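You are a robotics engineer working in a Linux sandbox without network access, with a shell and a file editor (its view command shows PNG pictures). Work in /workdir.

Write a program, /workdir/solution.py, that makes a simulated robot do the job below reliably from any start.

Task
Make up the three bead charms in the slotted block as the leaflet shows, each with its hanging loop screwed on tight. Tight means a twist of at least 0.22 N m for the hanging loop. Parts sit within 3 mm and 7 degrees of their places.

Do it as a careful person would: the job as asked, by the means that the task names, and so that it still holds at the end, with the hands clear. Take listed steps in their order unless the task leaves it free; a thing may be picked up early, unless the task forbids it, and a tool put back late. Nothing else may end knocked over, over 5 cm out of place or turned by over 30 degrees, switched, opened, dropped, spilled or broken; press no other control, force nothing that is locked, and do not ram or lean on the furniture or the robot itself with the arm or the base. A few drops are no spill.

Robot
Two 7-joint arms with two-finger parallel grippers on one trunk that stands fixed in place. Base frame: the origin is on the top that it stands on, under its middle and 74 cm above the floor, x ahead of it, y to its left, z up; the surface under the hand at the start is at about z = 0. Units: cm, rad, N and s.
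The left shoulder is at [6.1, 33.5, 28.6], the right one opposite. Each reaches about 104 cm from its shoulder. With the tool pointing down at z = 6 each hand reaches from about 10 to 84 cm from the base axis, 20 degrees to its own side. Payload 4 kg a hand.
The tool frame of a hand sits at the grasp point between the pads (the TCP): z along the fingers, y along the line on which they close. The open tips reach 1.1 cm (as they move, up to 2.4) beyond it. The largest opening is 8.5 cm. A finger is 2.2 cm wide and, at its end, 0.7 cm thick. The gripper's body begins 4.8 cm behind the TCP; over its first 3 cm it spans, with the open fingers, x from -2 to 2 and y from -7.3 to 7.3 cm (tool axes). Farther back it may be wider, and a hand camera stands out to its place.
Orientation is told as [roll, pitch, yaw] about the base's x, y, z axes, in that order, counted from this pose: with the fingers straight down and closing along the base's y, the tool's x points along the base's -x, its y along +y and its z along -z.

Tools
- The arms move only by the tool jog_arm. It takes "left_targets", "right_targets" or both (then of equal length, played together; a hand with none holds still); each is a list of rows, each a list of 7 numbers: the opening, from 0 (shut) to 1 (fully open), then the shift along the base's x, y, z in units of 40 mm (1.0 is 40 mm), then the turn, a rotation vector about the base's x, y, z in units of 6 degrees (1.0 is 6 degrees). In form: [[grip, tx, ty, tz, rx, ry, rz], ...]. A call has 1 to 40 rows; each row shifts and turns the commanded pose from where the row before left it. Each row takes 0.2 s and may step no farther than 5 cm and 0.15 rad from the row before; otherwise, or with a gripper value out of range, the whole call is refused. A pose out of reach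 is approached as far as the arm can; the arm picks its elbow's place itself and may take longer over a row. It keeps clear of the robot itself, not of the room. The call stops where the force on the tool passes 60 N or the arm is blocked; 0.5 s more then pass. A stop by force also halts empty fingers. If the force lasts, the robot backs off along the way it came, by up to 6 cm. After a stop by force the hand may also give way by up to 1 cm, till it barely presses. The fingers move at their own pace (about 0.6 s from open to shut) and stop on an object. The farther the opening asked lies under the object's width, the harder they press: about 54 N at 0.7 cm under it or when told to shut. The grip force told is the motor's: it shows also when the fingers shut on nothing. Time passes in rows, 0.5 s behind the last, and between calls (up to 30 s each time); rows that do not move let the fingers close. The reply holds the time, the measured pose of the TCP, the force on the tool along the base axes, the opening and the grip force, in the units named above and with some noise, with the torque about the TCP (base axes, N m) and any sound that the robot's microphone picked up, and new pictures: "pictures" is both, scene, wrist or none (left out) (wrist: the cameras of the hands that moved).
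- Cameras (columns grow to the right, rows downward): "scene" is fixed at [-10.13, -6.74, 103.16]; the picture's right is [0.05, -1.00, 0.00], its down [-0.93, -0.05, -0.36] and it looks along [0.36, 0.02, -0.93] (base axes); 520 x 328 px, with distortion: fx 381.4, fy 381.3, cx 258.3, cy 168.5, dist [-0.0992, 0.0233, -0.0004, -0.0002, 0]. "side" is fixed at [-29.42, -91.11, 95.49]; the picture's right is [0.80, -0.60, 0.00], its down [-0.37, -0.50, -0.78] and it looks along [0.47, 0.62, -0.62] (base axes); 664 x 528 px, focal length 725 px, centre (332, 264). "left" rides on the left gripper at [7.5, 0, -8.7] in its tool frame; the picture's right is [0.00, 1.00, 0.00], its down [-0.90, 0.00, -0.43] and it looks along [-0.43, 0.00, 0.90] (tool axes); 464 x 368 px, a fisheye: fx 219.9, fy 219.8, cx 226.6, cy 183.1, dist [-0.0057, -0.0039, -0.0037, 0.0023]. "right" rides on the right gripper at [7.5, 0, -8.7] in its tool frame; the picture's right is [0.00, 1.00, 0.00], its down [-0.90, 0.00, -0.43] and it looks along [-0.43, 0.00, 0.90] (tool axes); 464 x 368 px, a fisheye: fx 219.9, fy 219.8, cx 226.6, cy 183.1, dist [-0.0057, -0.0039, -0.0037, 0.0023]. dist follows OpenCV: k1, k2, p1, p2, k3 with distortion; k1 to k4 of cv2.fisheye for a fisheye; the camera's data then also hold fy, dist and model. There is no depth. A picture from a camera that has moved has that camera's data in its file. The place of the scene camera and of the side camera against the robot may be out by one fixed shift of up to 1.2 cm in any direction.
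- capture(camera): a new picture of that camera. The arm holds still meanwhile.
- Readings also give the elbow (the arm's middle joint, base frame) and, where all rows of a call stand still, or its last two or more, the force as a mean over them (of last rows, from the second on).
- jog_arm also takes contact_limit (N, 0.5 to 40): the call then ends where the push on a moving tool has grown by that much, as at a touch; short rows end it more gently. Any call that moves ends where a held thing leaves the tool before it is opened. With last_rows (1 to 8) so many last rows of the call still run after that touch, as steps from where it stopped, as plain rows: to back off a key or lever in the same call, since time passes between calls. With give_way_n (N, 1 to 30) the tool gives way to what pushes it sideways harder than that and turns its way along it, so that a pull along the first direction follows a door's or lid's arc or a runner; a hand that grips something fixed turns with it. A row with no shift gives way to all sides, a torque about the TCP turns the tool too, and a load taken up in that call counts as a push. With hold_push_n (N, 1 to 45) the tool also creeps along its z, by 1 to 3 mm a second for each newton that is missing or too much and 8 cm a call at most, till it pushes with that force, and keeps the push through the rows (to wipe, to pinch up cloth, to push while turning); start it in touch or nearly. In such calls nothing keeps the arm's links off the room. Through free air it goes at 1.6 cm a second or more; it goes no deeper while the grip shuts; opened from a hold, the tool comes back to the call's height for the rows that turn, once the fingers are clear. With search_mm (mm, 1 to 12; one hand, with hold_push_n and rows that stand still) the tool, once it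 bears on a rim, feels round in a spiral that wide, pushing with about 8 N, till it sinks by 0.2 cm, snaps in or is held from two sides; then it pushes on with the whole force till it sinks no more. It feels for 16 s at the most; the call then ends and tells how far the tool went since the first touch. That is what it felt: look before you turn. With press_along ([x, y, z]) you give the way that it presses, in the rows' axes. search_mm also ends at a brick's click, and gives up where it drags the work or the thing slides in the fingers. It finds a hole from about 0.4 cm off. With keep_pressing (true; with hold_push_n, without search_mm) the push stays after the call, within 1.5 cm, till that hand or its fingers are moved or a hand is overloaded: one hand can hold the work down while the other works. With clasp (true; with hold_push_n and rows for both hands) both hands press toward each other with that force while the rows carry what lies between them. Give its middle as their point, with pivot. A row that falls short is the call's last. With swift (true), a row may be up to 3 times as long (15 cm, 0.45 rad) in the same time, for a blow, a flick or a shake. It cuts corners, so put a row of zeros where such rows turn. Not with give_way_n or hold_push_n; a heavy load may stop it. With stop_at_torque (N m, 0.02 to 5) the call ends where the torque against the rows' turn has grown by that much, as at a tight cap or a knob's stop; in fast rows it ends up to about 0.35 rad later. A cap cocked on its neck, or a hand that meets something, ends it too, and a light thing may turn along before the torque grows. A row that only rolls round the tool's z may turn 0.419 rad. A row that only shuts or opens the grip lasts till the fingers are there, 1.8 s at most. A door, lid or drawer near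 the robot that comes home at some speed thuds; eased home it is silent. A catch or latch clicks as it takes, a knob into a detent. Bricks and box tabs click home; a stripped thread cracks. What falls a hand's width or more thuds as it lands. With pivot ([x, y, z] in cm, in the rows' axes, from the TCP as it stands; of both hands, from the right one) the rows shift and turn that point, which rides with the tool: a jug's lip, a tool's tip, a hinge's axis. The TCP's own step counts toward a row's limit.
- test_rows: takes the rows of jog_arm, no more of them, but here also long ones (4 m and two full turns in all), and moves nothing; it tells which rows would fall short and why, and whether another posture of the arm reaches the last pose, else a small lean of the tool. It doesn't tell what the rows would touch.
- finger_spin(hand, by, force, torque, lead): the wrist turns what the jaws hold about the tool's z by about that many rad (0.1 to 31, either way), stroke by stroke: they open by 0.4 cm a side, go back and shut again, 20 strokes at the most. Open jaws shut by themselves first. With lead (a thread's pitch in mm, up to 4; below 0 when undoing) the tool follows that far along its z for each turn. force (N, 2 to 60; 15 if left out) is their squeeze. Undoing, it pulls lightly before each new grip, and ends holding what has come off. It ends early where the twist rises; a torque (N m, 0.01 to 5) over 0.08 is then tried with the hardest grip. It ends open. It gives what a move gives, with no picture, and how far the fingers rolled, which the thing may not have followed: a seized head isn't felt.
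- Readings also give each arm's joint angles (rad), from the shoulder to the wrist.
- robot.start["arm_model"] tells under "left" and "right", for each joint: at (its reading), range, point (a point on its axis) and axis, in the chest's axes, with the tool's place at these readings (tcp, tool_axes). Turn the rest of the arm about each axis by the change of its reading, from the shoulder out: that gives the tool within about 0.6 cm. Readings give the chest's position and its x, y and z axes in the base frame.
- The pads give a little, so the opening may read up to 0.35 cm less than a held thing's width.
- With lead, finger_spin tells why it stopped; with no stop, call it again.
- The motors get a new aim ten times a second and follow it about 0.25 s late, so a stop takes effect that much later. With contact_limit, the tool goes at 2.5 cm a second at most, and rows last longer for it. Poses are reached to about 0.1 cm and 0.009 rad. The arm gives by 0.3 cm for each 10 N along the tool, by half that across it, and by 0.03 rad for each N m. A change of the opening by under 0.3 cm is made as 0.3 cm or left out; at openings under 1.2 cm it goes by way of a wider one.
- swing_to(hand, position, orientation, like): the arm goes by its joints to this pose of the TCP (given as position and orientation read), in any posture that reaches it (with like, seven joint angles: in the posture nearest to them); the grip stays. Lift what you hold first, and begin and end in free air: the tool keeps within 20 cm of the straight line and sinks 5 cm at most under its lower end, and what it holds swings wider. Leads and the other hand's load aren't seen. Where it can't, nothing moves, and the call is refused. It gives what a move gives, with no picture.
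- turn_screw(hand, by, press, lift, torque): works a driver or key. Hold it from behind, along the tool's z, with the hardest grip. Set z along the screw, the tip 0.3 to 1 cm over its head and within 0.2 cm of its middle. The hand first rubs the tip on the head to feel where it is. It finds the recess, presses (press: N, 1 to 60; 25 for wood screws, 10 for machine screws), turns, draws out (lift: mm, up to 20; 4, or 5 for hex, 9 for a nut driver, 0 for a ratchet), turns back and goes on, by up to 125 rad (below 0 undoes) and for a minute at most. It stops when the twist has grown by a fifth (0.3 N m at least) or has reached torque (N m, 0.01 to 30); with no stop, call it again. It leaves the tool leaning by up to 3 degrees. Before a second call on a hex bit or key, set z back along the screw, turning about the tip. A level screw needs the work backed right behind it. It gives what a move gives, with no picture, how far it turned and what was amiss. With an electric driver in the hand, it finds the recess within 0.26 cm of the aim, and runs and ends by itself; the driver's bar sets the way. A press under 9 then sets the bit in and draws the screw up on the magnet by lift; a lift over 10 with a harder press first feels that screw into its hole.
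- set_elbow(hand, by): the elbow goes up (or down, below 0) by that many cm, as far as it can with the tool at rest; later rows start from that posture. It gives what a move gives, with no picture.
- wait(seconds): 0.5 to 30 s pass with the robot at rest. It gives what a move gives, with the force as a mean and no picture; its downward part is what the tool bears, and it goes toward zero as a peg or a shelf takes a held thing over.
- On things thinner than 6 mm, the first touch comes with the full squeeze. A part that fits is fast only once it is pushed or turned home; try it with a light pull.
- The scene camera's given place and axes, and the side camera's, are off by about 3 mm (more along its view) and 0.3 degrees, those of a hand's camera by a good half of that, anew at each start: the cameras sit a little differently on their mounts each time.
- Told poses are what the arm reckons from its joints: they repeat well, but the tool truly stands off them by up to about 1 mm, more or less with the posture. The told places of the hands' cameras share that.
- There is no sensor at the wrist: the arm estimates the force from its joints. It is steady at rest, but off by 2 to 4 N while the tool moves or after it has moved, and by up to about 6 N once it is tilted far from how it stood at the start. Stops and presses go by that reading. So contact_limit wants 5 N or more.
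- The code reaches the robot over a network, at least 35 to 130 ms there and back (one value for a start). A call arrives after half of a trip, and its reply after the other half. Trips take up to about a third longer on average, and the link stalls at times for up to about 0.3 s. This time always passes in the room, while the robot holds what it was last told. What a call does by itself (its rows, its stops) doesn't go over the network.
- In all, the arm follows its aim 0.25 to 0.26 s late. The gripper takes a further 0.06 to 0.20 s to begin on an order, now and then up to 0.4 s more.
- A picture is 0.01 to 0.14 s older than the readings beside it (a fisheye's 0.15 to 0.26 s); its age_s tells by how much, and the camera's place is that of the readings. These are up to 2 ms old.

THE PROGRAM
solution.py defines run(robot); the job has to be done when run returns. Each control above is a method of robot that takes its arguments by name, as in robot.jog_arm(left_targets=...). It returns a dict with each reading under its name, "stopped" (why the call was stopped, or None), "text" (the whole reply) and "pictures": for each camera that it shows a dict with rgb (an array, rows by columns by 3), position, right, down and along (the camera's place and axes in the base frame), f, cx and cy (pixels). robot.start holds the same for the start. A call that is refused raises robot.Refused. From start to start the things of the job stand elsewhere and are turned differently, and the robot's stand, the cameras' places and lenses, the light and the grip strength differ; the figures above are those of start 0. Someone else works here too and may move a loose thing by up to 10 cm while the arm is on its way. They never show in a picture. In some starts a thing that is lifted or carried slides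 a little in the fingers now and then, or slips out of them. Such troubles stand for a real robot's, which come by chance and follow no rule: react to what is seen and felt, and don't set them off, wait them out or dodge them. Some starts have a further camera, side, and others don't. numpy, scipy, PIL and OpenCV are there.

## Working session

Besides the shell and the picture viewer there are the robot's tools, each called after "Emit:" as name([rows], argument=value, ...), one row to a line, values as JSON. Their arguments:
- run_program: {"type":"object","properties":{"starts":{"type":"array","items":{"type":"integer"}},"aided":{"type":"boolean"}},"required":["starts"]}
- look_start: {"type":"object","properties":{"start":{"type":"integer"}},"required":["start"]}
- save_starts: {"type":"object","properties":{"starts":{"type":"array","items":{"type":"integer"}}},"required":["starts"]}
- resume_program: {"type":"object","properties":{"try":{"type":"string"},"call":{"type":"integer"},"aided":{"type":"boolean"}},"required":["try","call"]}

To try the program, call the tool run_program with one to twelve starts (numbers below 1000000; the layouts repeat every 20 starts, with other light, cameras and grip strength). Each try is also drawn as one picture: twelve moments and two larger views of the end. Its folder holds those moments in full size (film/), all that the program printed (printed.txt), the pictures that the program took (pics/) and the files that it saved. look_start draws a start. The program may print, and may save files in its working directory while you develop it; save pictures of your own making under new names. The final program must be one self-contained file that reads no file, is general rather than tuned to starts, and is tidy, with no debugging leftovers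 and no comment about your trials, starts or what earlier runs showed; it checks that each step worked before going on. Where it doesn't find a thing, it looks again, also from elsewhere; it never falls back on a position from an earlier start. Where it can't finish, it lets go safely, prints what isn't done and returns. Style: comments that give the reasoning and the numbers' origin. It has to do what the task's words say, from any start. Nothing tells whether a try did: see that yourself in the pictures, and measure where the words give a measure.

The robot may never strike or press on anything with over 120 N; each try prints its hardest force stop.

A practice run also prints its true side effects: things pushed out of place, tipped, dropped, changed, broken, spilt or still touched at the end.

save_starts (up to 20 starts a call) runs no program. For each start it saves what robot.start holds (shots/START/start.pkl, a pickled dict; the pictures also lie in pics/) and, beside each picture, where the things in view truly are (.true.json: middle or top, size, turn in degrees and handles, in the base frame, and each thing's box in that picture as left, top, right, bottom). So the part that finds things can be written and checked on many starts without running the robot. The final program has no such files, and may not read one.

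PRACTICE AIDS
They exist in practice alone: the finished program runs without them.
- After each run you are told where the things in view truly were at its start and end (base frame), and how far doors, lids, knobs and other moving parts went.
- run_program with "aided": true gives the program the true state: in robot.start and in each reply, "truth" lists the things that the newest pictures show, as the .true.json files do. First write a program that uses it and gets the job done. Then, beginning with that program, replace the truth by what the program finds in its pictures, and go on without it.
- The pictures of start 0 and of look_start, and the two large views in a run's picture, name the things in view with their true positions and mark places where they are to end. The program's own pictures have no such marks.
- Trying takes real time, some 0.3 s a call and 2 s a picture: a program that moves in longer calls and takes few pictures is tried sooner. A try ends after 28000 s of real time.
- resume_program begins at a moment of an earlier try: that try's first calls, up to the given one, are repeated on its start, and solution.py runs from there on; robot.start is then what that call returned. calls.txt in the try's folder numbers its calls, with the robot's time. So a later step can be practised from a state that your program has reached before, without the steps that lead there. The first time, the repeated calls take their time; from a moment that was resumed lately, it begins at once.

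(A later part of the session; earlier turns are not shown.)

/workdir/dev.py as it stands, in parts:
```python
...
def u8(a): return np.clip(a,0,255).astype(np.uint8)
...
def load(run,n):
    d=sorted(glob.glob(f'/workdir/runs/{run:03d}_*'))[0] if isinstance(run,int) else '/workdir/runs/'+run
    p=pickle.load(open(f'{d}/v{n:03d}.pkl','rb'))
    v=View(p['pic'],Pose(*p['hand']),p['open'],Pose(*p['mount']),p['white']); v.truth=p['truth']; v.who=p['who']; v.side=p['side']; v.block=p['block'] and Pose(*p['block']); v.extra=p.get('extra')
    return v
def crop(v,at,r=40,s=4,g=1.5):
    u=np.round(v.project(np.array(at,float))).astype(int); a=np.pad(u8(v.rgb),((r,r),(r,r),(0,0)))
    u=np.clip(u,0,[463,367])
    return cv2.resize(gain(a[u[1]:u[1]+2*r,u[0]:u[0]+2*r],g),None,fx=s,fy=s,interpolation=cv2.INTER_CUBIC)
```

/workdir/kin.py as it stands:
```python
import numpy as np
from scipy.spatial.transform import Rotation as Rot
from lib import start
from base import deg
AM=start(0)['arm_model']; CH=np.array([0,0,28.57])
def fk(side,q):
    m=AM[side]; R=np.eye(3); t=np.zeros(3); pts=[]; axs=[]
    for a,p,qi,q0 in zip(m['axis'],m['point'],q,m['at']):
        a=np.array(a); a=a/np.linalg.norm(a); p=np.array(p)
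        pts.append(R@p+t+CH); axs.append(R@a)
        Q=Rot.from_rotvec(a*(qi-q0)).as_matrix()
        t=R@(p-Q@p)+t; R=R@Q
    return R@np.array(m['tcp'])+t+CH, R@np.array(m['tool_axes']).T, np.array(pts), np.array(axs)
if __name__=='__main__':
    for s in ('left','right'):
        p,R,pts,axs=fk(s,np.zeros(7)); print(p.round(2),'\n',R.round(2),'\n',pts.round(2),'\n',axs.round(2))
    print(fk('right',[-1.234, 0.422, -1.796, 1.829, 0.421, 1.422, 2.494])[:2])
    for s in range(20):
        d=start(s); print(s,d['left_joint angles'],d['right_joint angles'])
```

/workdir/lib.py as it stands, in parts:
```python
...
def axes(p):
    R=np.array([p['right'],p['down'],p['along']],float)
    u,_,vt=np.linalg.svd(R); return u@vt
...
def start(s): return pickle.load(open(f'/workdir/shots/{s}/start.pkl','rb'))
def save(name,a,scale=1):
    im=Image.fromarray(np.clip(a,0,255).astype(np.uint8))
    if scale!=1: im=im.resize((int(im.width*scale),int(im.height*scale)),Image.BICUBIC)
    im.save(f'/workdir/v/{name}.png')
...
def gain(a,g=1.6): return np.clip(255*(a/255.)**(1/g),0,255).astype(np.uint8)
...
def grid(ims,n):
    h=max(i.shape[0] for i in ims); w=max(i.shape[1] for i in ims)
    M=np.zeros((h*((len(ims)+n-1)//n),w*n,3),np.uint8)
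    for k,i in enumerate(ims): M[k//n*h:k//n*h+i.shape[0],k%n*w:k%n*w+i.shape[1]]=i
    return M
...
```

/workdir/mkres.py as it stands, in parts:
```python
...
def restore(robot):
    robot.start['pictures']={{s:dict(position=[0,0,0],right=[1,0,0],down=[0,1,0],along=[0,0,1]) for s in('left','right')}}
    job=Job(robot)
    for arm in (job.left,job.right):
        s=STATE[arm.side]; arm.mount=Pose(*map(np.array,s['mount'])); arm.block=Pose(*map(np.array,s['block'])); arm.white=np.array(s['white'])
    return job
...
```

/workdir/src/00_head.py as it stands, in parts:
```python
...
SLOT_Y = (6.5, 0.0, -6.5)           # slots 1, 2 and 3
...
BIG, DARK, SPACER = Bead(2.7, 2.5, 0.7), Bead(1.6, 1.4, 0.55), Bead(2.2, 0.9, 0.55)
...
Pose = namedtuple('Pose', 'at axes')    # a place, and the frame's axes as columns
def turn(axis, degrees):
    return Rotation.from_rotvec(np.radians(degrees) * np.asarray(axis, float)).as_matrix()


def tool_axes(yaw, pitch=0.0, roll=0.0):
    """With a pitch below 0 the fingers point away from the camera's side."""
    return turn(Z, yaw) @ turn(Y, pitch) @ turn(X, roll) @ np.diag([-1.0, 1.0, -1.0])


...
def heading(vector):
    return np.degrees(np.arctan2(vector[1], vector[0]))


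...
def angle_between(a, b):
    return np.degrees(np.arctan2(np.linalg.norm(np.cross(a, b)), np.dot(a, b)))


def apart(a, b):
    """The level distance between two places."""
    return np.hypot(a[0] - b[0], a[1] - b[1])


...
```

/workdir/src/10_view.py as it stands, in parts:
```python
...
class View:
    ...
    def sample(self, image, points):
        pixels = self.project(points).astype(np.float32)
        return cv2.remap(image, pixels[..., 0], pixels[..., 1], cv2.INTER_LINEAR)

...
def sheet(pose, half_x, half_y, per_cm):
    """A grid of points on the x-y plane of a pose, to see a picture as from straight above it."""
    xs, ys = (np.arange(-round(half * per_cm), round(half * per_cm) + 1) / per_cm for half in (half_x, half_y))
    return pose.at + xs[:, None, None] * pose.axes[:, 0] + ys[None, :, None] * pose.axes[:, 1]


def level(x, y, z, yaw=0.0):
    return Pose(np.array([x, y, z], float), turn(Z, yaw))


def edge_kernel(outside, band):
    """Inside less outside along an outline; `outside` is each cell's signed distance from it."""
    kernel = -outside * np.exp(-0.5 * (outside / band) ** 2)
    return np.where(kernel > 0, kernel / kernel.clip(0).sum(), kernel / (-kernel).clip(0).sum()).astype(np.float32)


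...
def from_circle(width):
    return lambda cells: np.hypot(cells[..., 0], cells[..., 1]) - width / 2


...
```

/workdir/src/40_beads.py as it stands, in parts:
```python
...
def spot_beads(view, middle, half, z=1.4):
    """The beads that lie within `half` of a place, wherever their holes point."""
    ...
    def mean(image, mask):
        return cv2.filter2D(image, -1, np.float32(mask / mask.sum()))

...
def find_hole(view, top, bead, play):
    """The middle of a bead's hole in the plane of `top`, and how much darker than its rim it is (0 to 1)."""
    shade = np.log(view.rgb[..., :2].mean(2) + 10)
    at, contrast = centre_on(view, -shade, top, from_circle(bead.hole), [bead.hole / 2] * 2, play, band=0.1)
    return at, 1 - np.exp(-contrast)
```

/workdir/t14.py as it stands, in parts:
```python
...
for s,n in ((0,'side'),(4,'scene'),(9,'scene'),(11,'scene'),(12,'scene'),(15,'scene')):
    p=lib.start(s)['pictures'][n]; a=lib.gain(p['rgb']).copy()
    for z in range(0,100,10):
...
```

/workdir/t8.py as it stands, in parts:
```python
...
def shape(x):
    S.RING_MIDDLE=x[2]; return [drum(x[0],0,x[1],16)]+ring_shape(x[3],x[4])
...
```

View /workdir/v/a.png

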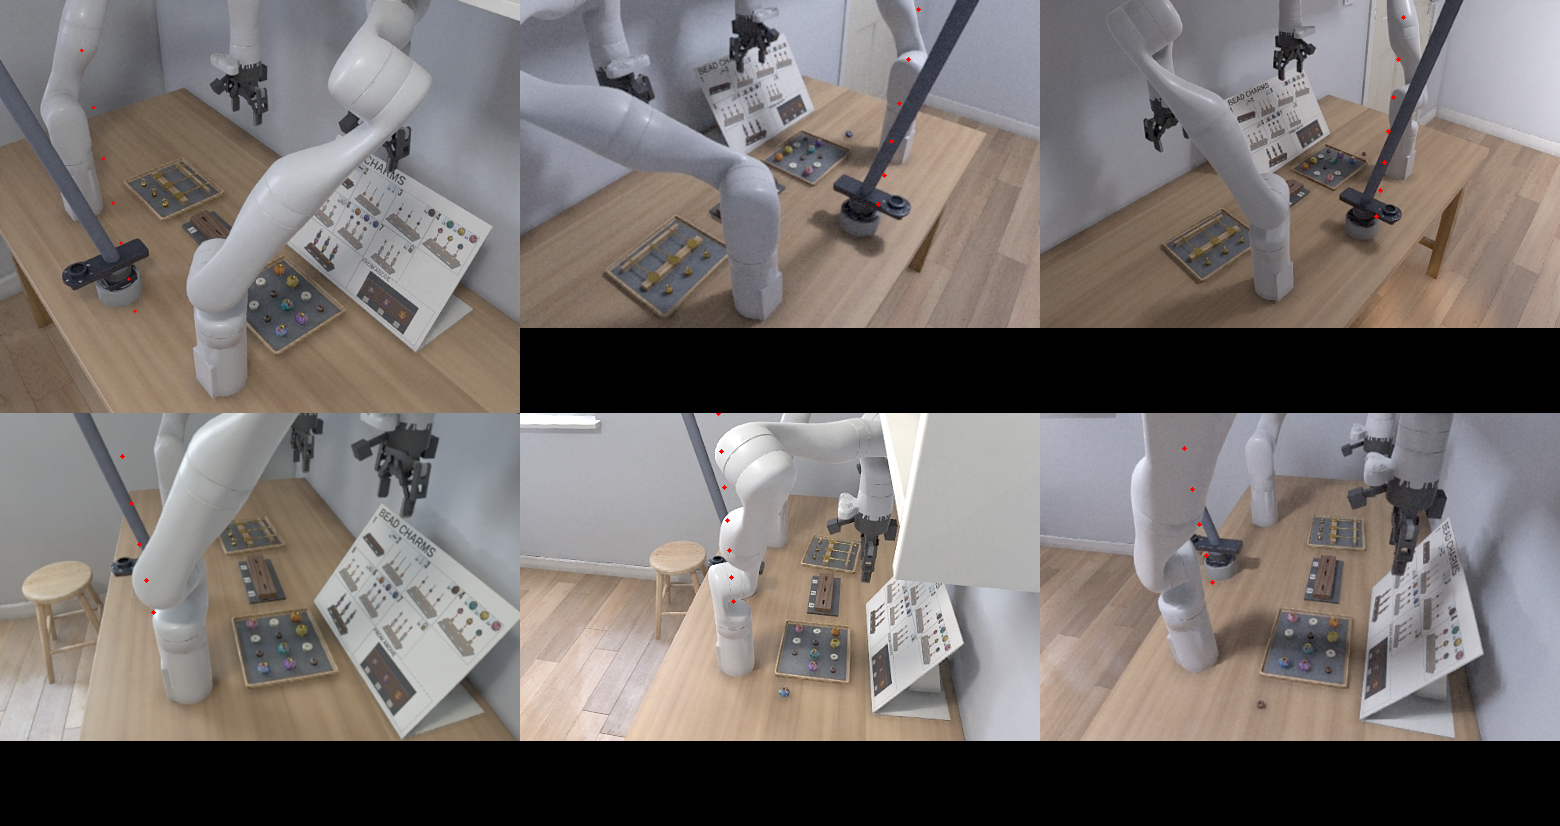

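```bash
cd /workdir && cat > t15.py <<'E'
import numpy as np,lib,cv2,kin
from scipy.optimize import least_squares
np.set_printoptions(suppress=True,precision=2)
k=664/520
obs={(0,'side'):[(112*k,255*k),(3*k,70*k)],(4,'scene'):[(868-520,190),(966-520,3)],(9,'scene'):[(1367-1040,198),(1442-1040,3)],(11,'scene'):[(140,545-413),(77,415-413)],(12,'scene'):[(720-520,505-413),(688-520,415-413)]}
A=[]
for (s,n),uv in obs.items():
    p=lib.start(s)['pictures'][n]; nrm=np.cross(*[lib.ray(p,u) for u in uv]); nrm/=np.linalg.norm(nrm); A.append((nrm,np.array(p['position'])))
for z in (15,40,60):
    r=least_squares(lambda v:[n@(np.r_[v,z]-o) for n,o in A],[0,0]); print(z,r.x,r.fun)
ims=[]
for s in range(20):
    for n,p in lib.start(s)['pictures'].items():
        if n=='side' or (n=='scene' and s in (12,17,19)): ims.append(cv2.resize(lib.gain(p['rgb']),None,fx=380/p['rgb'].shape[1],fy=380/p['rgb'].shape[1])); cv2.putText(ims[-1],f'{s}{n}',(5,15),0,.5,(255,0,0),2)
lib.save('a',lib.grid(ims,4))
E
python3 t15.py
```

```text
15 [-1.83  0.65] [-0.09  0.06 -0.1   0.34 -0.3 ]
40 [-7.58  0.07] [-0.04 -0.03  0.51  0.42  0.09]
60 [-12.19  -0.39] [ 0.01 -0.11  1.    0.49  0.4 ]
```

View /workdir/v/a.png

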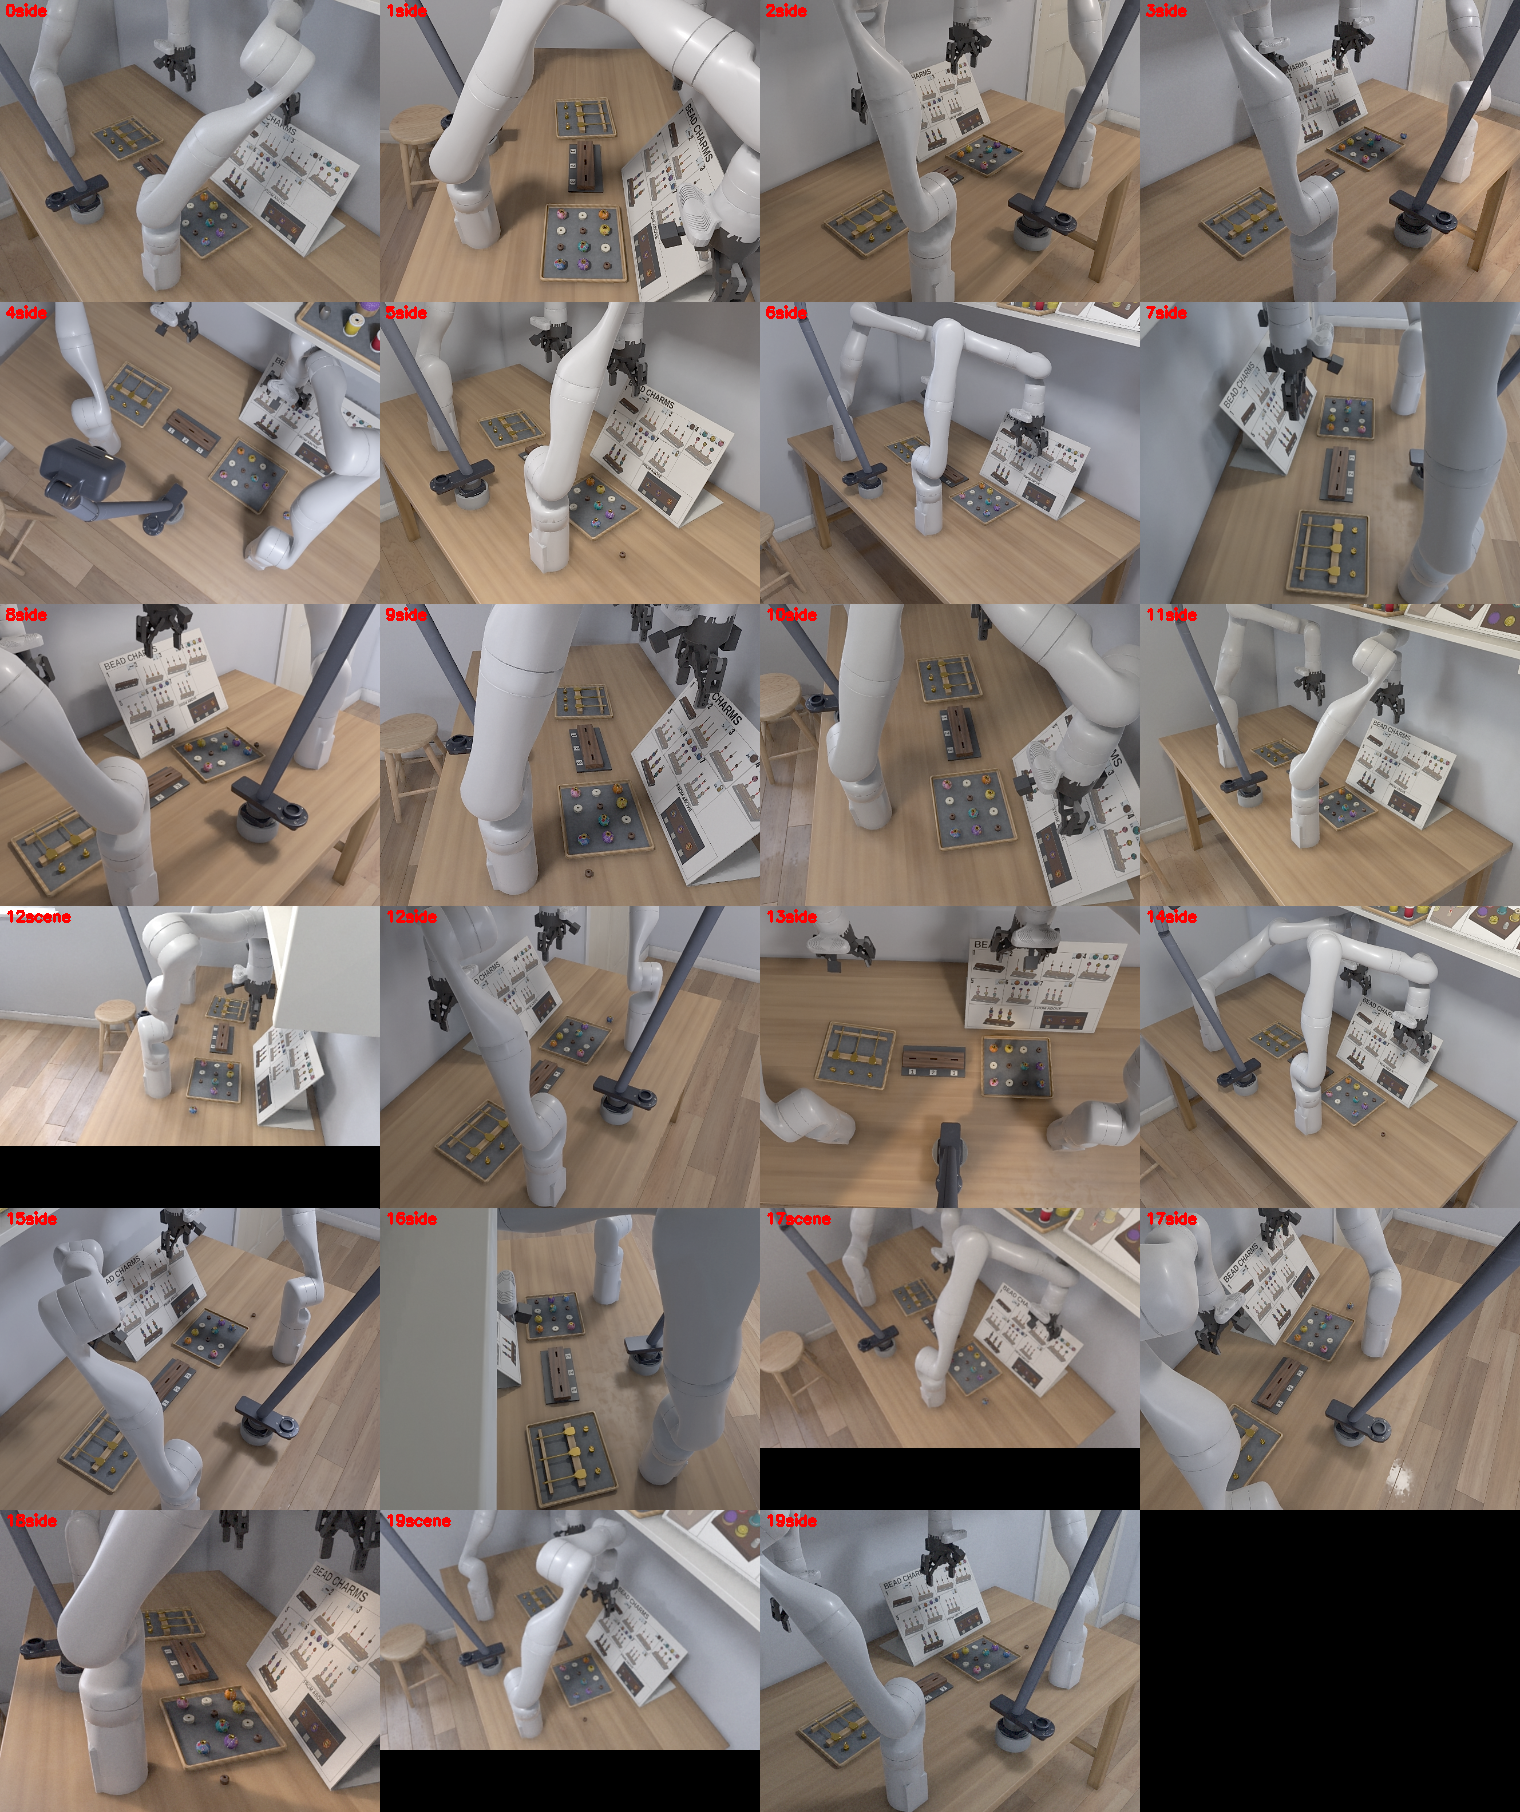

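```bash
cd /workdir && cat > t16.py <<'E'
from dev import *
import kin
np.set_printoptions(suppress=True,precision=1)
def post(pose,s=1,swivel=0):
    wrist=pose.at-31*pose.axes[:,2]-np.array([6,33*s,28.6])
    upper, fore, span = 42.1, 31.4, np.linalg.norm(wrist)
    bend = np.degrees(np.arccos(np.clip((span ** 2 - upper ** 2 - fore ** 2) / (2 * upper * fore), -1, 1)))
    lean = angle_between(Z, wrist) - heading((upper + fore * np.cos(np.radians(bend)), fore * np.sin(np.radians(bend))))
    F=turn(Z,heading(wrist))@turn(Y,lean+bend)
    a,b,c=Rotation.from_matrix(F.T@pose.axes@turn(Z,180)).as_euler('ZYZ',degrees=True)
    return np.array([-s*heading(wrist),lean,0,bend,s*a,b,s*c]),span
for bx,by in ((28,1),(38,1),(28,-9),(33,-9),(28,11),(28,13),(33,4)):
  for sy in SLOT_Y:
    for sw in range(0,41,2):
        out=[]
        for z in (20,7):
            ax=tool_axes(sw,-45); p=Pose(np.array([bx,by+sy,z-1.3])-1.8*ax[:,2],ax); q,span=post(p); out.append(q.round().astype(int))
        if span>25.6: break
    P,R,pts,_=kin.fk('left',np.radians(q)); 
    seg=np.vstack([np.linspace(pts[3],pts[5],10),np.linspace(pts[1],pts[3],10)]); d=np.hypot(seg[:,0]-1.6+.23*seg[:,2],seg[:,1]).min()
    print(bx,by+sy,sw,*out,round(span),(P-p.at).round(1),'pole',round(d,1))
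E
python3 t16.py
```

```text
28 7.5 2 [ 93  15   0 136  61  54  37] [ 93  41   0 141  88  45  -4] 26 [-0.1  0.1 -0.1] pole 11.9
28 1.0 0 [ 92  20   0 126  60  55  42] [ 92  42   0 131  81  46  10] 32 [-0.2  0.1 -0.1] pole 9.8
28 -5.5 0 [ 92  26   0 115  57  58  48] [ 92  44   0 119  72  48  23] 39 [-0.2  0.  -0.1] pole 11.2
38 7.5 0 [ 71  16   0 135  77  43  43] [ 71  41   0 140 110  45  -2] 27 [-0.1  0.  -0.1] pole 21.1
38 1.0 0 [ 75  21   0 124  70  46  49] [ 75  42   0 129  96  43  13] 33 [-0.2  0.  -0.1] pole 19.8
38 -5.5 0 [ 77  27   0 113  64  50  55] [ 77  44   0 117  84  44  27] 39 [-0.2  0.  -0.1] pole 20.5
28 -2.5 0 [ 92  24   0 120  58  56  45] [ 92  43   0 124  76  47  18] 36 [-0.2  0.  -0.1] pole 10.0
28 -9.0 0 [ 92  30   0 108  55  59  51] [ 92  46   0 112  68  50  30] 42 [-0.2  0.  -0.1] pole 13.1
28 -15.5 0 [91 36  0 95 52 63 58] [91 50  0 99 62 53 40] 49 [-0.2  0.  -0.1] pole 15.2
33 -2.5 0 [ 84  24   0 120  63  52  49] [ 84  43   0 124  83  45  18] 36 [-0.2  0.  -0.1] pole 14.9
33 -9.0 0 [ 85  30   0 108  59  56  54] [ 85  46   0 112  73  47  31] 42 [-0.2  0.  -0.1] pole 17.2
33 -15.5 0 [86 36  0 95 55 60 61] [86 50  0 99 65 51 42] 49 [-0.2  0.  -0.1] pole 18.9
28 17.5 26 [ 87  14   0 137  48  61  30] [ 87  41   0 143  70  44  -5] 26 [-0.2  0.  -0.1] pole 14.1
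28 11.0 10 [ 92  15   0 136  56  57  35] [ 92  41   0 142  81  44  -4] 26 [-0.1  0.1 -0.1] pole 12.3
28 4.5 0 [ 92  17   0 132  61  54  40] [ 92  41   0 137  86  45   2] 29 [-0.1  0.1 -0.1] pole 10.7
28 19.5 32 [ 85  15   0 136  45  62  29] [ 85  41   0 142  66  44  -4] 26 [-0.2  0.  -0.1] pole 15.1
28 13.0 14 [ 91  14   0 137  54  58  33] [ 91  41   0 143  79  44  -6] 26 [-0.2  0.1 -0.1] pole 12.8
28 6.5 0 [ 93  15   0 135  62  53  38] [ 93  41   0 141  90  45  -3] 27 [-0.1  0.1 -0.1] pole 11.7
33 10.5 8 [ 81  15   0 136  65  51  39] [ 81  41   0 142  94  45  -4] 26 [-0.1  0.  -0.1] pole 16.6
33 4.0 0 [ 83  18   0 131  68  49  43] [ 83  41   0 136  95  45   4] 29 [-0.1  0.  -0.1] pole 15.3
33 -2.5 0 [ 84  24   0 120  63  52  49] [ 84  43   0 124  83  45  18] 36 [-0.2  0.  -0.1] pole 14.9
```

```bash
cd /workdir && grep -v "^\[.*   !" runs/022_start4/log.txt | cut -c1-200 | tail -32; cat runs/022_start4/printed.txt | tail -5; cat > t17.py <<'E'
from dev import *
ims=[gain(u8(load('024_start2',n).rgb),1.4) for n in (9,10,12,13,19,21)]
save('a',grid(ims,3))
E
python3 t17.py
```

```text
[915s v8]   312r shut 1124 [-0.02  0.02 15.32] [-133.3    0.    -0.3] q3 42 q7 -78 o 0.41 Tz -0.10 [ 1.6 -0.8  0.4] [('char', [0.0, 0.0, 6.3], -92.0, 0), ('hang', [0.0, 0.1, 12.8], 47.0, 0)]
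[920s v8]   337r roll [-0.01 -0.01 15.28] [46.5 -0.1 -0.3] q3 -1 q7 80 o 0.41 Tz 0.00 [1.6 0.  0.9] [('char', [0.0, 0.0, 6.3], -93.0, 0), ('hang', [-0.1, -0.1, 12.7], -133.0, 0)]
[925s v8]   342r roll [-0.01 -0.04 15.27] [-133.2   -0.2   -0.3] q3 41 q7 -78 o 2.59 Tz -0.05 [ 0.9 -0.3  0.4] [('char', [0.0, 0.0, 6.3], -93.0, 0), ('hang', [-0.1, -0.1, 12.7], -133.0, 0)]
[926s v8]   345r shut 1304 [-0.01 -0.04 15.27] [-133.3   -0.2   -0.3] q3 41 q7 -78 o 0.41 Tz -0.06 [ 1.1 -0.1  0.2] [('char', [0.0, 0.0, 6.3], -93.0, 0), ('hang', [-0.1, -0.1, 12.7], -133.0, 0)]
[931s v8]   371r roll [ 0.02  0.03 15.3 ] [46.4 -0.1 -0.4] q3 -1 q7 80 o 0.41 Tz -0.07 [ 1.  -1.   0.2] [('char', [0.0, 0.0, 6.4], -93.0, 0), ('hang', [0.0, 0.1, 12.7], 47.0, 0)]
[935s v8]   377r roll [-0.01  0.04 15.28] [-133.4    0.    -0.1] q3 42 q7 -78 o 2.59 Tz -0.11 [ 0.3 -0.2  1.1] [('char', [0.0, 0.0, 6.3], -92.0, 0), ('hang', [0.0, 0.0, 12.7], 47.0, 0)]
[936s v8]   381r shut 1485 [-0.01  0.04 15.29] [-133.5    0.    -0.1] q3 42 q7 -78 o 0.41 Tz -0.10 [ 0.4 -0.3  1.3] [('char', [0.0, 0.0, 6.3], -92.0, 0), ('hang', [0.0, 0.1, 12.7], 47.0, 0)]
[941s v8]   404r roll [-0.04  0.03 15.28] [46.  -0.1 -0.5] q3 -3 q7 80 o 0.41 Tz -0.01 [ 0.9 -0.1  0.3] [('char', [0.0, 0.0, 6.3], -93.0, 0), ('hang', [-0.1, 0.0, 12.7], -134.0, 0)]
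[946s v8]   410r roll [ 0.01  0.01 15.25] [-133.4   -0.2   -0.4] q3 42 q7 -78 o 2.59 Tz -0.01 [ 1.3 -0.6  0.7] [('char', [0.0, 0.0, 6.3], -92.0, 0), ('hang', [-0.1, 0.0, 12.7], -133.0, 0)]
[947s v8]   413r shut 1665 [ 0.01  0.02 15.24] [-133.5   -0.2   -0.4] q3 42 q7 -78 o 0.41 Tz 0.00 [ 1.1 -0.6  0.8] [('char', [0.0, 0.0, 6.3], -92.0, 0), ('hang', [-0.1, 0.0, 12.7], -133.0, 0)]
[952s v8]   436r roll [-0.01  0.06 15.28] [46.9 -0.1 -0.4] q3 -2 q7 79 o 0.41 Tz -0.04 [ 1.5  0.1 -0.1] [('char', [0.0, 0.0, 6.4], -93.0, 0), ('hang', [0.0, 0.1, 12.7], 47.0, 0)]
[956s v8]   441r roll [-0.02  0.03 15.3 ] [-132.9    0.    -0.1] q3 43 q7 -78 o 2.59 Tz 0.01 [1.5 0.1 0.8] [('char', [0.0, 0.0, 6.3], -92.0, 0), ('hang', [0.0, 0.0, 12.6], 48.0, 0)]
[957s v8]   444r shut 1845 [-0.    0.02 15.3 ] [-133.     0.    -0.1] q3 43 q7 -78 o 0.41 Tz 0.04 [1.8 0.  0.5] [('char', [0.0, 0.0, 6.3], -92.0, 0), ('hang', [0.0, 0.1, 12.6], 47.0, 0)]
[962s v8]   468r roll [-0.01 -0.01 15.26] [47.1 -0.1 -0.4] q3 -2 q7 79 o 0.41 Tz 0.00 [ 0.7 -0.2  0.5] [('char', [0.0, 0.0, 6.3], -93.0, 0), ('hang', [-0.1, -0.1, 12.6], -133.0, 0)]
[966s v8]   472r roll [-0.04 -0.01 15.27] [-133.    -0.1   -0.4] q3 41 q7 -79 o 2.59 Tz -0.05 [ 1.3 -0.6  0.8] [('char', [0.0, 0.0, 6.3], -93.0, 0), ('hang', [-0.1, -0.1, 12.6], -133.0, 0)]
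[968s v8]   475r shut 2025 [-0.01 -0.03 15.26] [-132.9   -0.1   -0.4] q3 41 q7 -79 o 0.41 Tz -0.04 [ 1.2 -0.1  0.9] [('char', [0.0, 0.0, 6.3], -93.0, 0), ('hang', [-0.1, 0.0, 12.6], -133.0, 0)]
[970s v8]   487r roll [-0.05  0.04 15.28] [121.7  -0.1  -0.3] q3 16 q7 13 o 0.41 Tz -0.05 [1.1 0.2 1.4] [('char', [0.0, 0.0, 6.3], -93.0, 0), ('hang', [-0.1, 0.1, 12.6], 122.0, 0)]
[971s v8]   489r roll [-0.05  0.03 15.33] [119.   -0.1  -0.3] q3 15 q7 15 o 0.41 Tz -0.08 [0.7 0.3 1. ] [('char', [0.0, 0.0, 6.4], -93.0, 0), ('hang', [-0.1, 0.1, 12.6], 119.0, 0)]
[972s v8]   492r roll [-0.05  0.04 15.32] [116.   -0.1  -0.3] q3 14 q7 18 o 0.41 Tz -0.06 [ 0.1 -0.1  0.4] [('char', [0.0, 0.0, 6.4], -93.0, 0), ('hang', [-0.1, 0.1, 12.6], 116.0, 0)]
[973s v8]   495r roll [-0.06  0.02 15.32] [113.   -0.2  -0.4] q3 13 q7 20 o 0.41 Tz -0.06 [ 1.6 -0.1  1.3] [('char', [0.0, 0.0, 6.4], -93.0, 0), ('hang', [-0.1, 0.0, 12.6], 113.0, 0)]
[974s v8]   498r roll [-0.05  0.03 15.31] [110.1  -0.2  -0.3] q3 13 q7 23 o 0.41 Tz -0.02 [0.8 0.2 0.2] [('char', [0.0, 0.0, 6.4], -93.0, 0), ('hang', [-0.1, 0.1, 12.6], 110.0, 0)]
[974s v8]   501r roll [-0.05  0.03 15.3 ] [107.   -0.2  -0.3] q3 12 q7 25 o 0.41 Tz 0.09 [0.7 0.3 0.3] [('char', [0.0, 0.0, 6.4], -93.0, 0), ('hang', [-0.1, 0.1, 12.6], 107.0, 0)]
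[975s v8]   504r roll [-0.05  0.03 15.3 ] [104.1  -0.2  -0.3] q3 11 q7 28 o 0.41 Tz 0.15 [0.9 0.3 0.4] [('char', [0.0, 0.0, 6.4], -93.0, 0), ('hang', [-0.1, 0.1, 12.6], 105.0, 0)]
[976s v8]   507r roll [-0.04  0.04 15.29] [101.3  -0.2  -0.2] q3 10 q7 31 o 0.41 Tz 0.25 [1.  0.  0.9] [('char', [0.0, 0.0, 6.3], -94.0, 0), ('hang', [0.0, 0.1, 12.6], 102.0, 0)]
[976s v8]   509r roll [-0.05  0.04 15.29] [98.1 -0.2 -0.2] q3 10 q7 33 o 0.41 Tz 0.23 [ 1.8 -1.1  0.9] [('char', [0.0, 0.0, 6.3], -94.0, 0), ('hang', [-0.1, 0.1, 12.6], 99.0, 0)]
[977s v8]   512r roll [-0.04  0.04 15.28] [95.1 -0.2 -0.2] q3 9 q7 36 o 0.41 Tz 0.22 [ 1.2 -0.2  0.8] [('char', [0.0, 0.0, 6.3], -94.0, 0), ('hang', [0.0, 0.1, 12.6], 96.0, 0)]
[978s v8]   516r roll [-0.04  0.04 15.28] [92.1 -0.2 -0.1] q3 8 q7 39 o 0.41 Tz 0.23 [1.6 0.6 1.2] [('char', [0.0, 0.0, 6.3], -94.0, 0), ('hang', [0.0, 0.1, 12.6], 93.0, 0)]
[979s v8]   518r roll [-0.03  0.05 15.27] [89.1 -0.2 -0.1] q3 7 q7 41 o 0.41 Tz 0.24 [ 1.6 -0.1  1.3] [('char', [0.0, 0.0, 6.3], -94.0, 0), ('hang', [0.0, 0.1, 12.6], 90.0, 0)]
[980s v8]   521r roll [-0.04  0.09 15.27] [86.7  0.1 -0.2] q3 6 q7 44 o 0.43 Tz 0.40 [0.8 0.1 1.7] [('char', [0.0, 0.0, 6.3], -95.0, 0), ('hang', [0.0, 0.1, 12.6], 89.0, 0)]
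[980s v8]   524r roll [-0.    0.07 15.27] [83.9  0.1  0. ] q3 6 q7 46 o 0.49 Tz 0.55 [0.2 0.  1.3] [('char', [0.0, 0.0, 6.3], -95.0, 0), ('hang', [0.0, 0.1, 12.6], 89.0, 0)]
[981s v8]   527r tight 2168 [-0.01  0.06 15.26] [82.9 -0.3 -0.3] q3 6 q7 47 o 2.59 Tz -0.10 [0.7 0.3 0.1] [('char', [0.0, 0.0, 6.3], -93.0, 0), ('hang', [0.0, 0.1, 12.6], 92.0, 0)]
[983s v9] look l ['experiment', 'screw_loop'] [27.7  4.6 18.3] [83. -0. -0.] [ 57  16   5 114  -1  51  46]
sim 982.9 real 528 views 10
```

View /workdir/v/a.png

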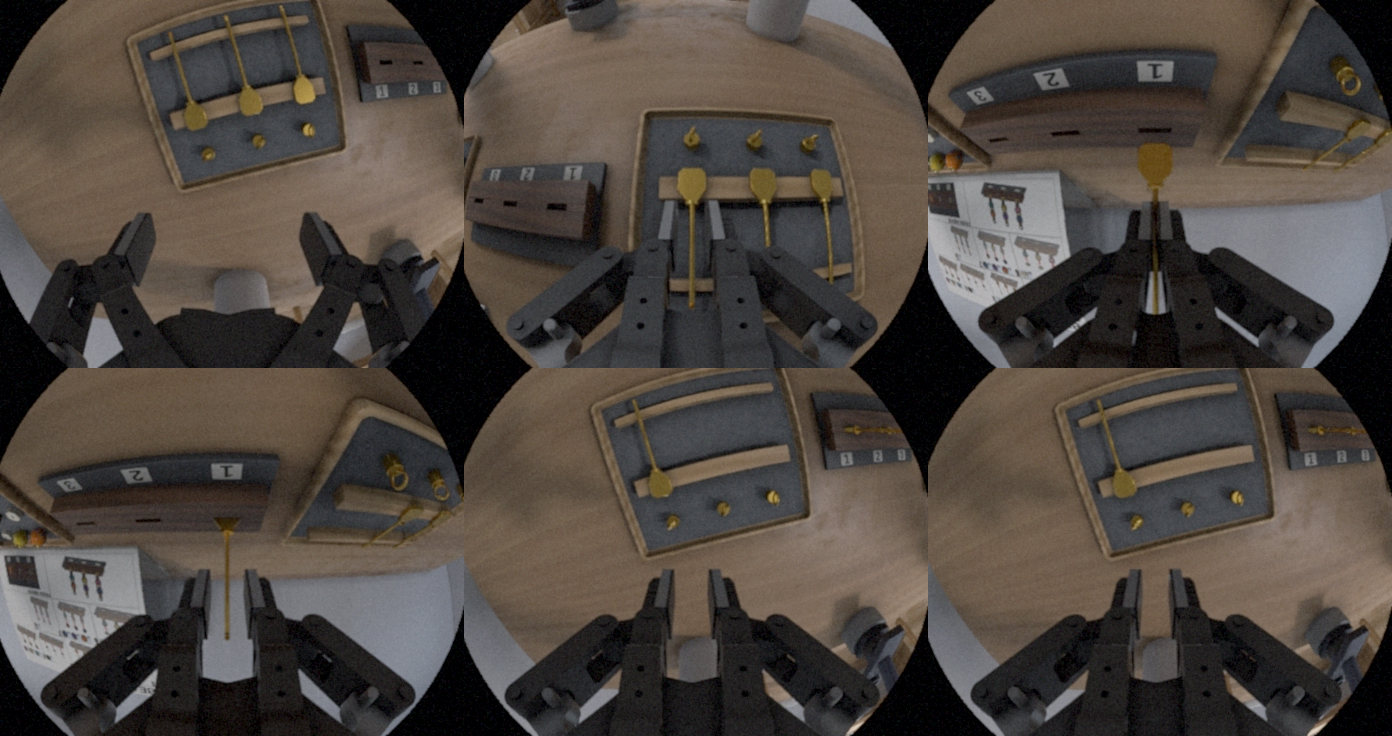

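```bash
cd /workdir && for s in 0 2 3 5 6; do grep "\] tip" runs/024_start$s/log.txt | sed 's/.*tip//; s/ *11\. *//' | tr -s ' ' | tr '\n' ';'; echo; done; cat > t18.py <<'E'
from dev import *
import os
np.set_printoptions(suppress=True,precision=2)
E={}; tl=[]
for s in (0,2,3,5,6):
    run=f'024_start{s}'
    for f in sorted(glob.glob(f'runs/{run}/v*.pkl')):
        n=int(f[-7:-4]); v=load(run,n)
        if v.side=='right' and v.who[-1]=='view_from' and v.camera.at[2]<20:
            T=[t for t in v.truth if 'bar' not in t['name'] and 'loop' not in t['name'] and t['centre'][2]<2.5]
            t=min(T,key=lambda t:apart(t['centre'],v.camera.at))
            if apart(t['centre'],v.camera.at)>2.5: continue
            k='big' if 'conf' in t['name'] else 'dark' if 'dark' in t['name'] else 'spacer'; b={'big':BIG,'dark':DARK,'spacer':SPACER}[k]
            sg=min(spot_beads(v,np.array(t['centre']),3,0.3+b.height/2),key=lambda q:apart(q.at,t['centre']),default=None)
            if not sg: print('miss',run,n,k); continue
            hole,c=find_hole(v,level(*sg.at[:2],0.3+b.height),b,0.38*b.width)
            E.setdefault(k,[]).append((apart(sg.at,t['centre']),apart(hole,sg.at),apart(hole,t['centre']),c,sg.strength))
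            if t['tilt']>3 or apart(hole,sg.at)>.22: print(run,n,sg.name,t['tilt'],np.array(E[k][-1]))
        if v.side=='right' and 'thread_bead' in v.who[-1]:
            tl+=[t['tilt'] for t in v.truth if 'bar' in t['name'] and t['centre'][2]>5]
for k,e in E.items(): e=np.array(e); print(k,len(e),'med',np.median(e,0),'max',e.max(0),'min',e.min(0))
print(np.unique(tl,return_counts=True))
E
python3 t18.py
```

```text
 [ 0.07 0.02] 0.74; [ 0. 0.] 0.82; [ 0.06 0.04] 0.72; [-0.02 -0.02] 0.61; [ 0.07 0.04] 0.77; [-0. 0.] 0.72; [ 0.12 0.06] 0.82; [ 0.01 -0.] 0.68;
 [-0.02 0.02] 0.88; [ 0.03 -0.02] 0.85; [ 0.04 0.02] 0.85; [-0.04 0.02] 0.88; [ 0.04 0.04] 0.85; [ 0.03 0.] 0.85; [-0.01 0.01] 0.87; [-0. -0.02] 0.86; [ 0.01 0.03] 0.87; [-0.03 -0.] 0.84; [ 0.01 -0.01] 0.81; [ 0.01 0.01] 0.84;
 [ 0.03 0.01] 0.89; [ 0.09 -0.] 0.90; [ 0.01 -0.02] 0.89; [ 0.03 -0.01] 0.88; [ 0.03 0.02] 0.91; [ 0.07 -0.01] 0.87; [-0.03 -0.05] 0.86; [ 0.05 -0.01] 0.82;
 [ 0.11 0.04] 0.74; [-0.01 0.04] 0.77; [ 0.01 -0.04] 0.84; [ 0.05 0.03] 0.73; [ 0.02 0.05] 0.68; [ 0.02 0.01] 0.75; [ 0.03 0.] 0.75; [-0.01 0.06] 0.71; [-0.04 0.02] 0.73; [ 0.06 0.05] 0.84; [-0. 0.06] 0.82; [ 0. 0.01] 0.74;
 [ 0.02 0.02] 0.90; [ 0.05 0.06] 0.86; [ 0.1 -0.07] 0.87; [ 0.04 0.07] 0.86; [ 0.05 0.04] 0.87; [ 0.01 0.03] 0.92; [ 0.06 0.03] 0.85; [ 0.08 0.02] 0.79; [ 0.03 0.05] 0.91; [ 0.02 0.05] 0.88; [ 0.1 0.02] 0.80;Traceback (most recent call last):
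  File "/workdir/t18.py", line 11, in <module>
    t=min(T,key=lambda t:apart(t['centre'],v.camera.at))
ValueError: min() iterable argument is empty
```

```bash
cd /workdir && sed -i 's/            t=min(T,key=lambda t:apart(t\[.centre.\],v.camera.at))/            if not T: continue\n&/' t18.py && python3 t18.py
```

```text
024_start2 39 pink 0 [0.12 0.22 0.12 0.45 2.49]
024_start3 48 blue 0 [0.25 0.24 0.03 0.56 2.04]
024_start5 38 dark 0 [0.45 0.48 0.09 0.68 1.7 ]
024_start6 45 teal 116 [0.   0.   0.   0.   5.26]
dark 14 med [0.12 0.06 0.03 0.66 2.52] max [0.45 0.48 0.09 0.78 2.73] min [0.   0.02 0.01 0.57 1.7 ]
big 27 med [0.   0.08 0.06 0.5  2.49] max [0.25 0.24 0.19 0.72 5.26] min [0.  0.  0.  0.  1.3]
spacer 14 med [0.   0.05 0.03 0.7  4.64] max [0.18 0.17 0.07 0.82 5.3 ] min [0.   0.01 0.   0.66 4.28]
(array([0]), array([142]))
```

```bash
cd /workdir && cat > t19.py <<'E'
from dev import *
np.set_printoptions(suppress=True,precision=2)
def find_outline(view, guess, bead, play=0.7):
    per_cm, sectors, edge = 20, 12, bead.width / 2
    grid = sheet(level(0, 0, 0), edge + 0.3, edge + 0.3, per_cm)
    kernel = edge_kernel(from_circle(bead.width)(grid), 0.08)
    sector = np.floor(np.arctan2(grid[..., 1], grid[..., 0]) / (2 * np.pi) * sectors) % sectors
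    cells = sheet(guess, edge + 0.3 + play, edge + 0.3 + play, per_cm)
    shade = view.sample(np.log(view.rgb + 12), cells)
    shade -= 0.7 * shade.mean(2, keepdims=True)
    score = 0
    for k in range(sectors):
        part = kernel * (sector == k)
        part = np.float32(np.where(part > 0, part / part.clip(0).sum(), part / (-part).clip(0).sum()))
        score = score + np.sqrt(np.linalg.norm([cv2.matchTemplate(c, part, cv2.TM_CCORR) for c in cv2.split(shade)], axis=0))
    i, j = np.unravel_index(score.argmax(), score.shape)
    return guess.at + guess.axes[:, :2] @ ((np.array([i, j]) - (len(score) - 1) / 2) / per_cm)
E={}; ims=[]
for s in (0,2,3,5,6):
    run=f'024_start{s}'
    for f in sorted(glob.glob(f'runs/{run}/v*.pkl')):
        n=int(f[-7:-4]); v=load(run,n)
        if v.side=='right' and v.who[-1]=='view_from' and v.camera.at[2]<20:
            for t in [t for t in v.truth if 'bar' not in t['name'] and 'loop' not in t['name'] and t['centre'][2]<2.5]:
                if apart(t['centre'],v.camera.at)>2.5: continue
                k='big' if 'conf' in t['name'] else 'dark' if 'dark' in t['name'] else 'spacer'; b={'big':BIG,'dark':DARK,'spacer':SPACER}[k]
                sg=min(spot_beads(v,np.array(t['centre']),3,0.3+b.height/2),key=lambda q:apart(q.at,t['centre']),default=None)
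                m=find_outline(v,level(*sg.at),b)
                hole,c=find_hole(v,level(*m[:2],0.3+b.height),b,0.38*b.width)
                E.setdefault(k,[]).append((apart(m,t['centre']),apart(hole,m),c))
                if t['tilt']>3 or apart(hole,m)>.17 or (s,n) in((5,38),(3,48),(2,27)): print(run,n,sg.name,t['tilt'],np.array(E[k][-1])); ims.append(crop(v,t['centre'],35,4))
for k,e in E.items(): e=np.array(e); print(k,len(e),'med',np.median(e,0),'max',e.max(0),'min',e.min(0))
save('a',grid(ims,5))
E
python3 t19.py
```

```text
024_start2 27 dark 0 [0.02 0.02 0.61]
024_start3 48 blue 0 [0.05 0.05 0.56]
024_start5 38 dark 0 [0.1  0.02 0.68]
024_start6 45 teal 116 [0.11 0.97 0.15]
dark 14 med [0.05 0.02 0.66] max [0.1  0.06 0.78] min [0.   0.01 0.57]
big 27 med [0.05 0.09 0.5 ] max [0.12 0.97 0.72] min [0.   0.01 0.15]
spacer 14 med [0.05 0.03 0.7 ] max [0.08 0.06 0.82] min [0.   0.01 0.66]
```

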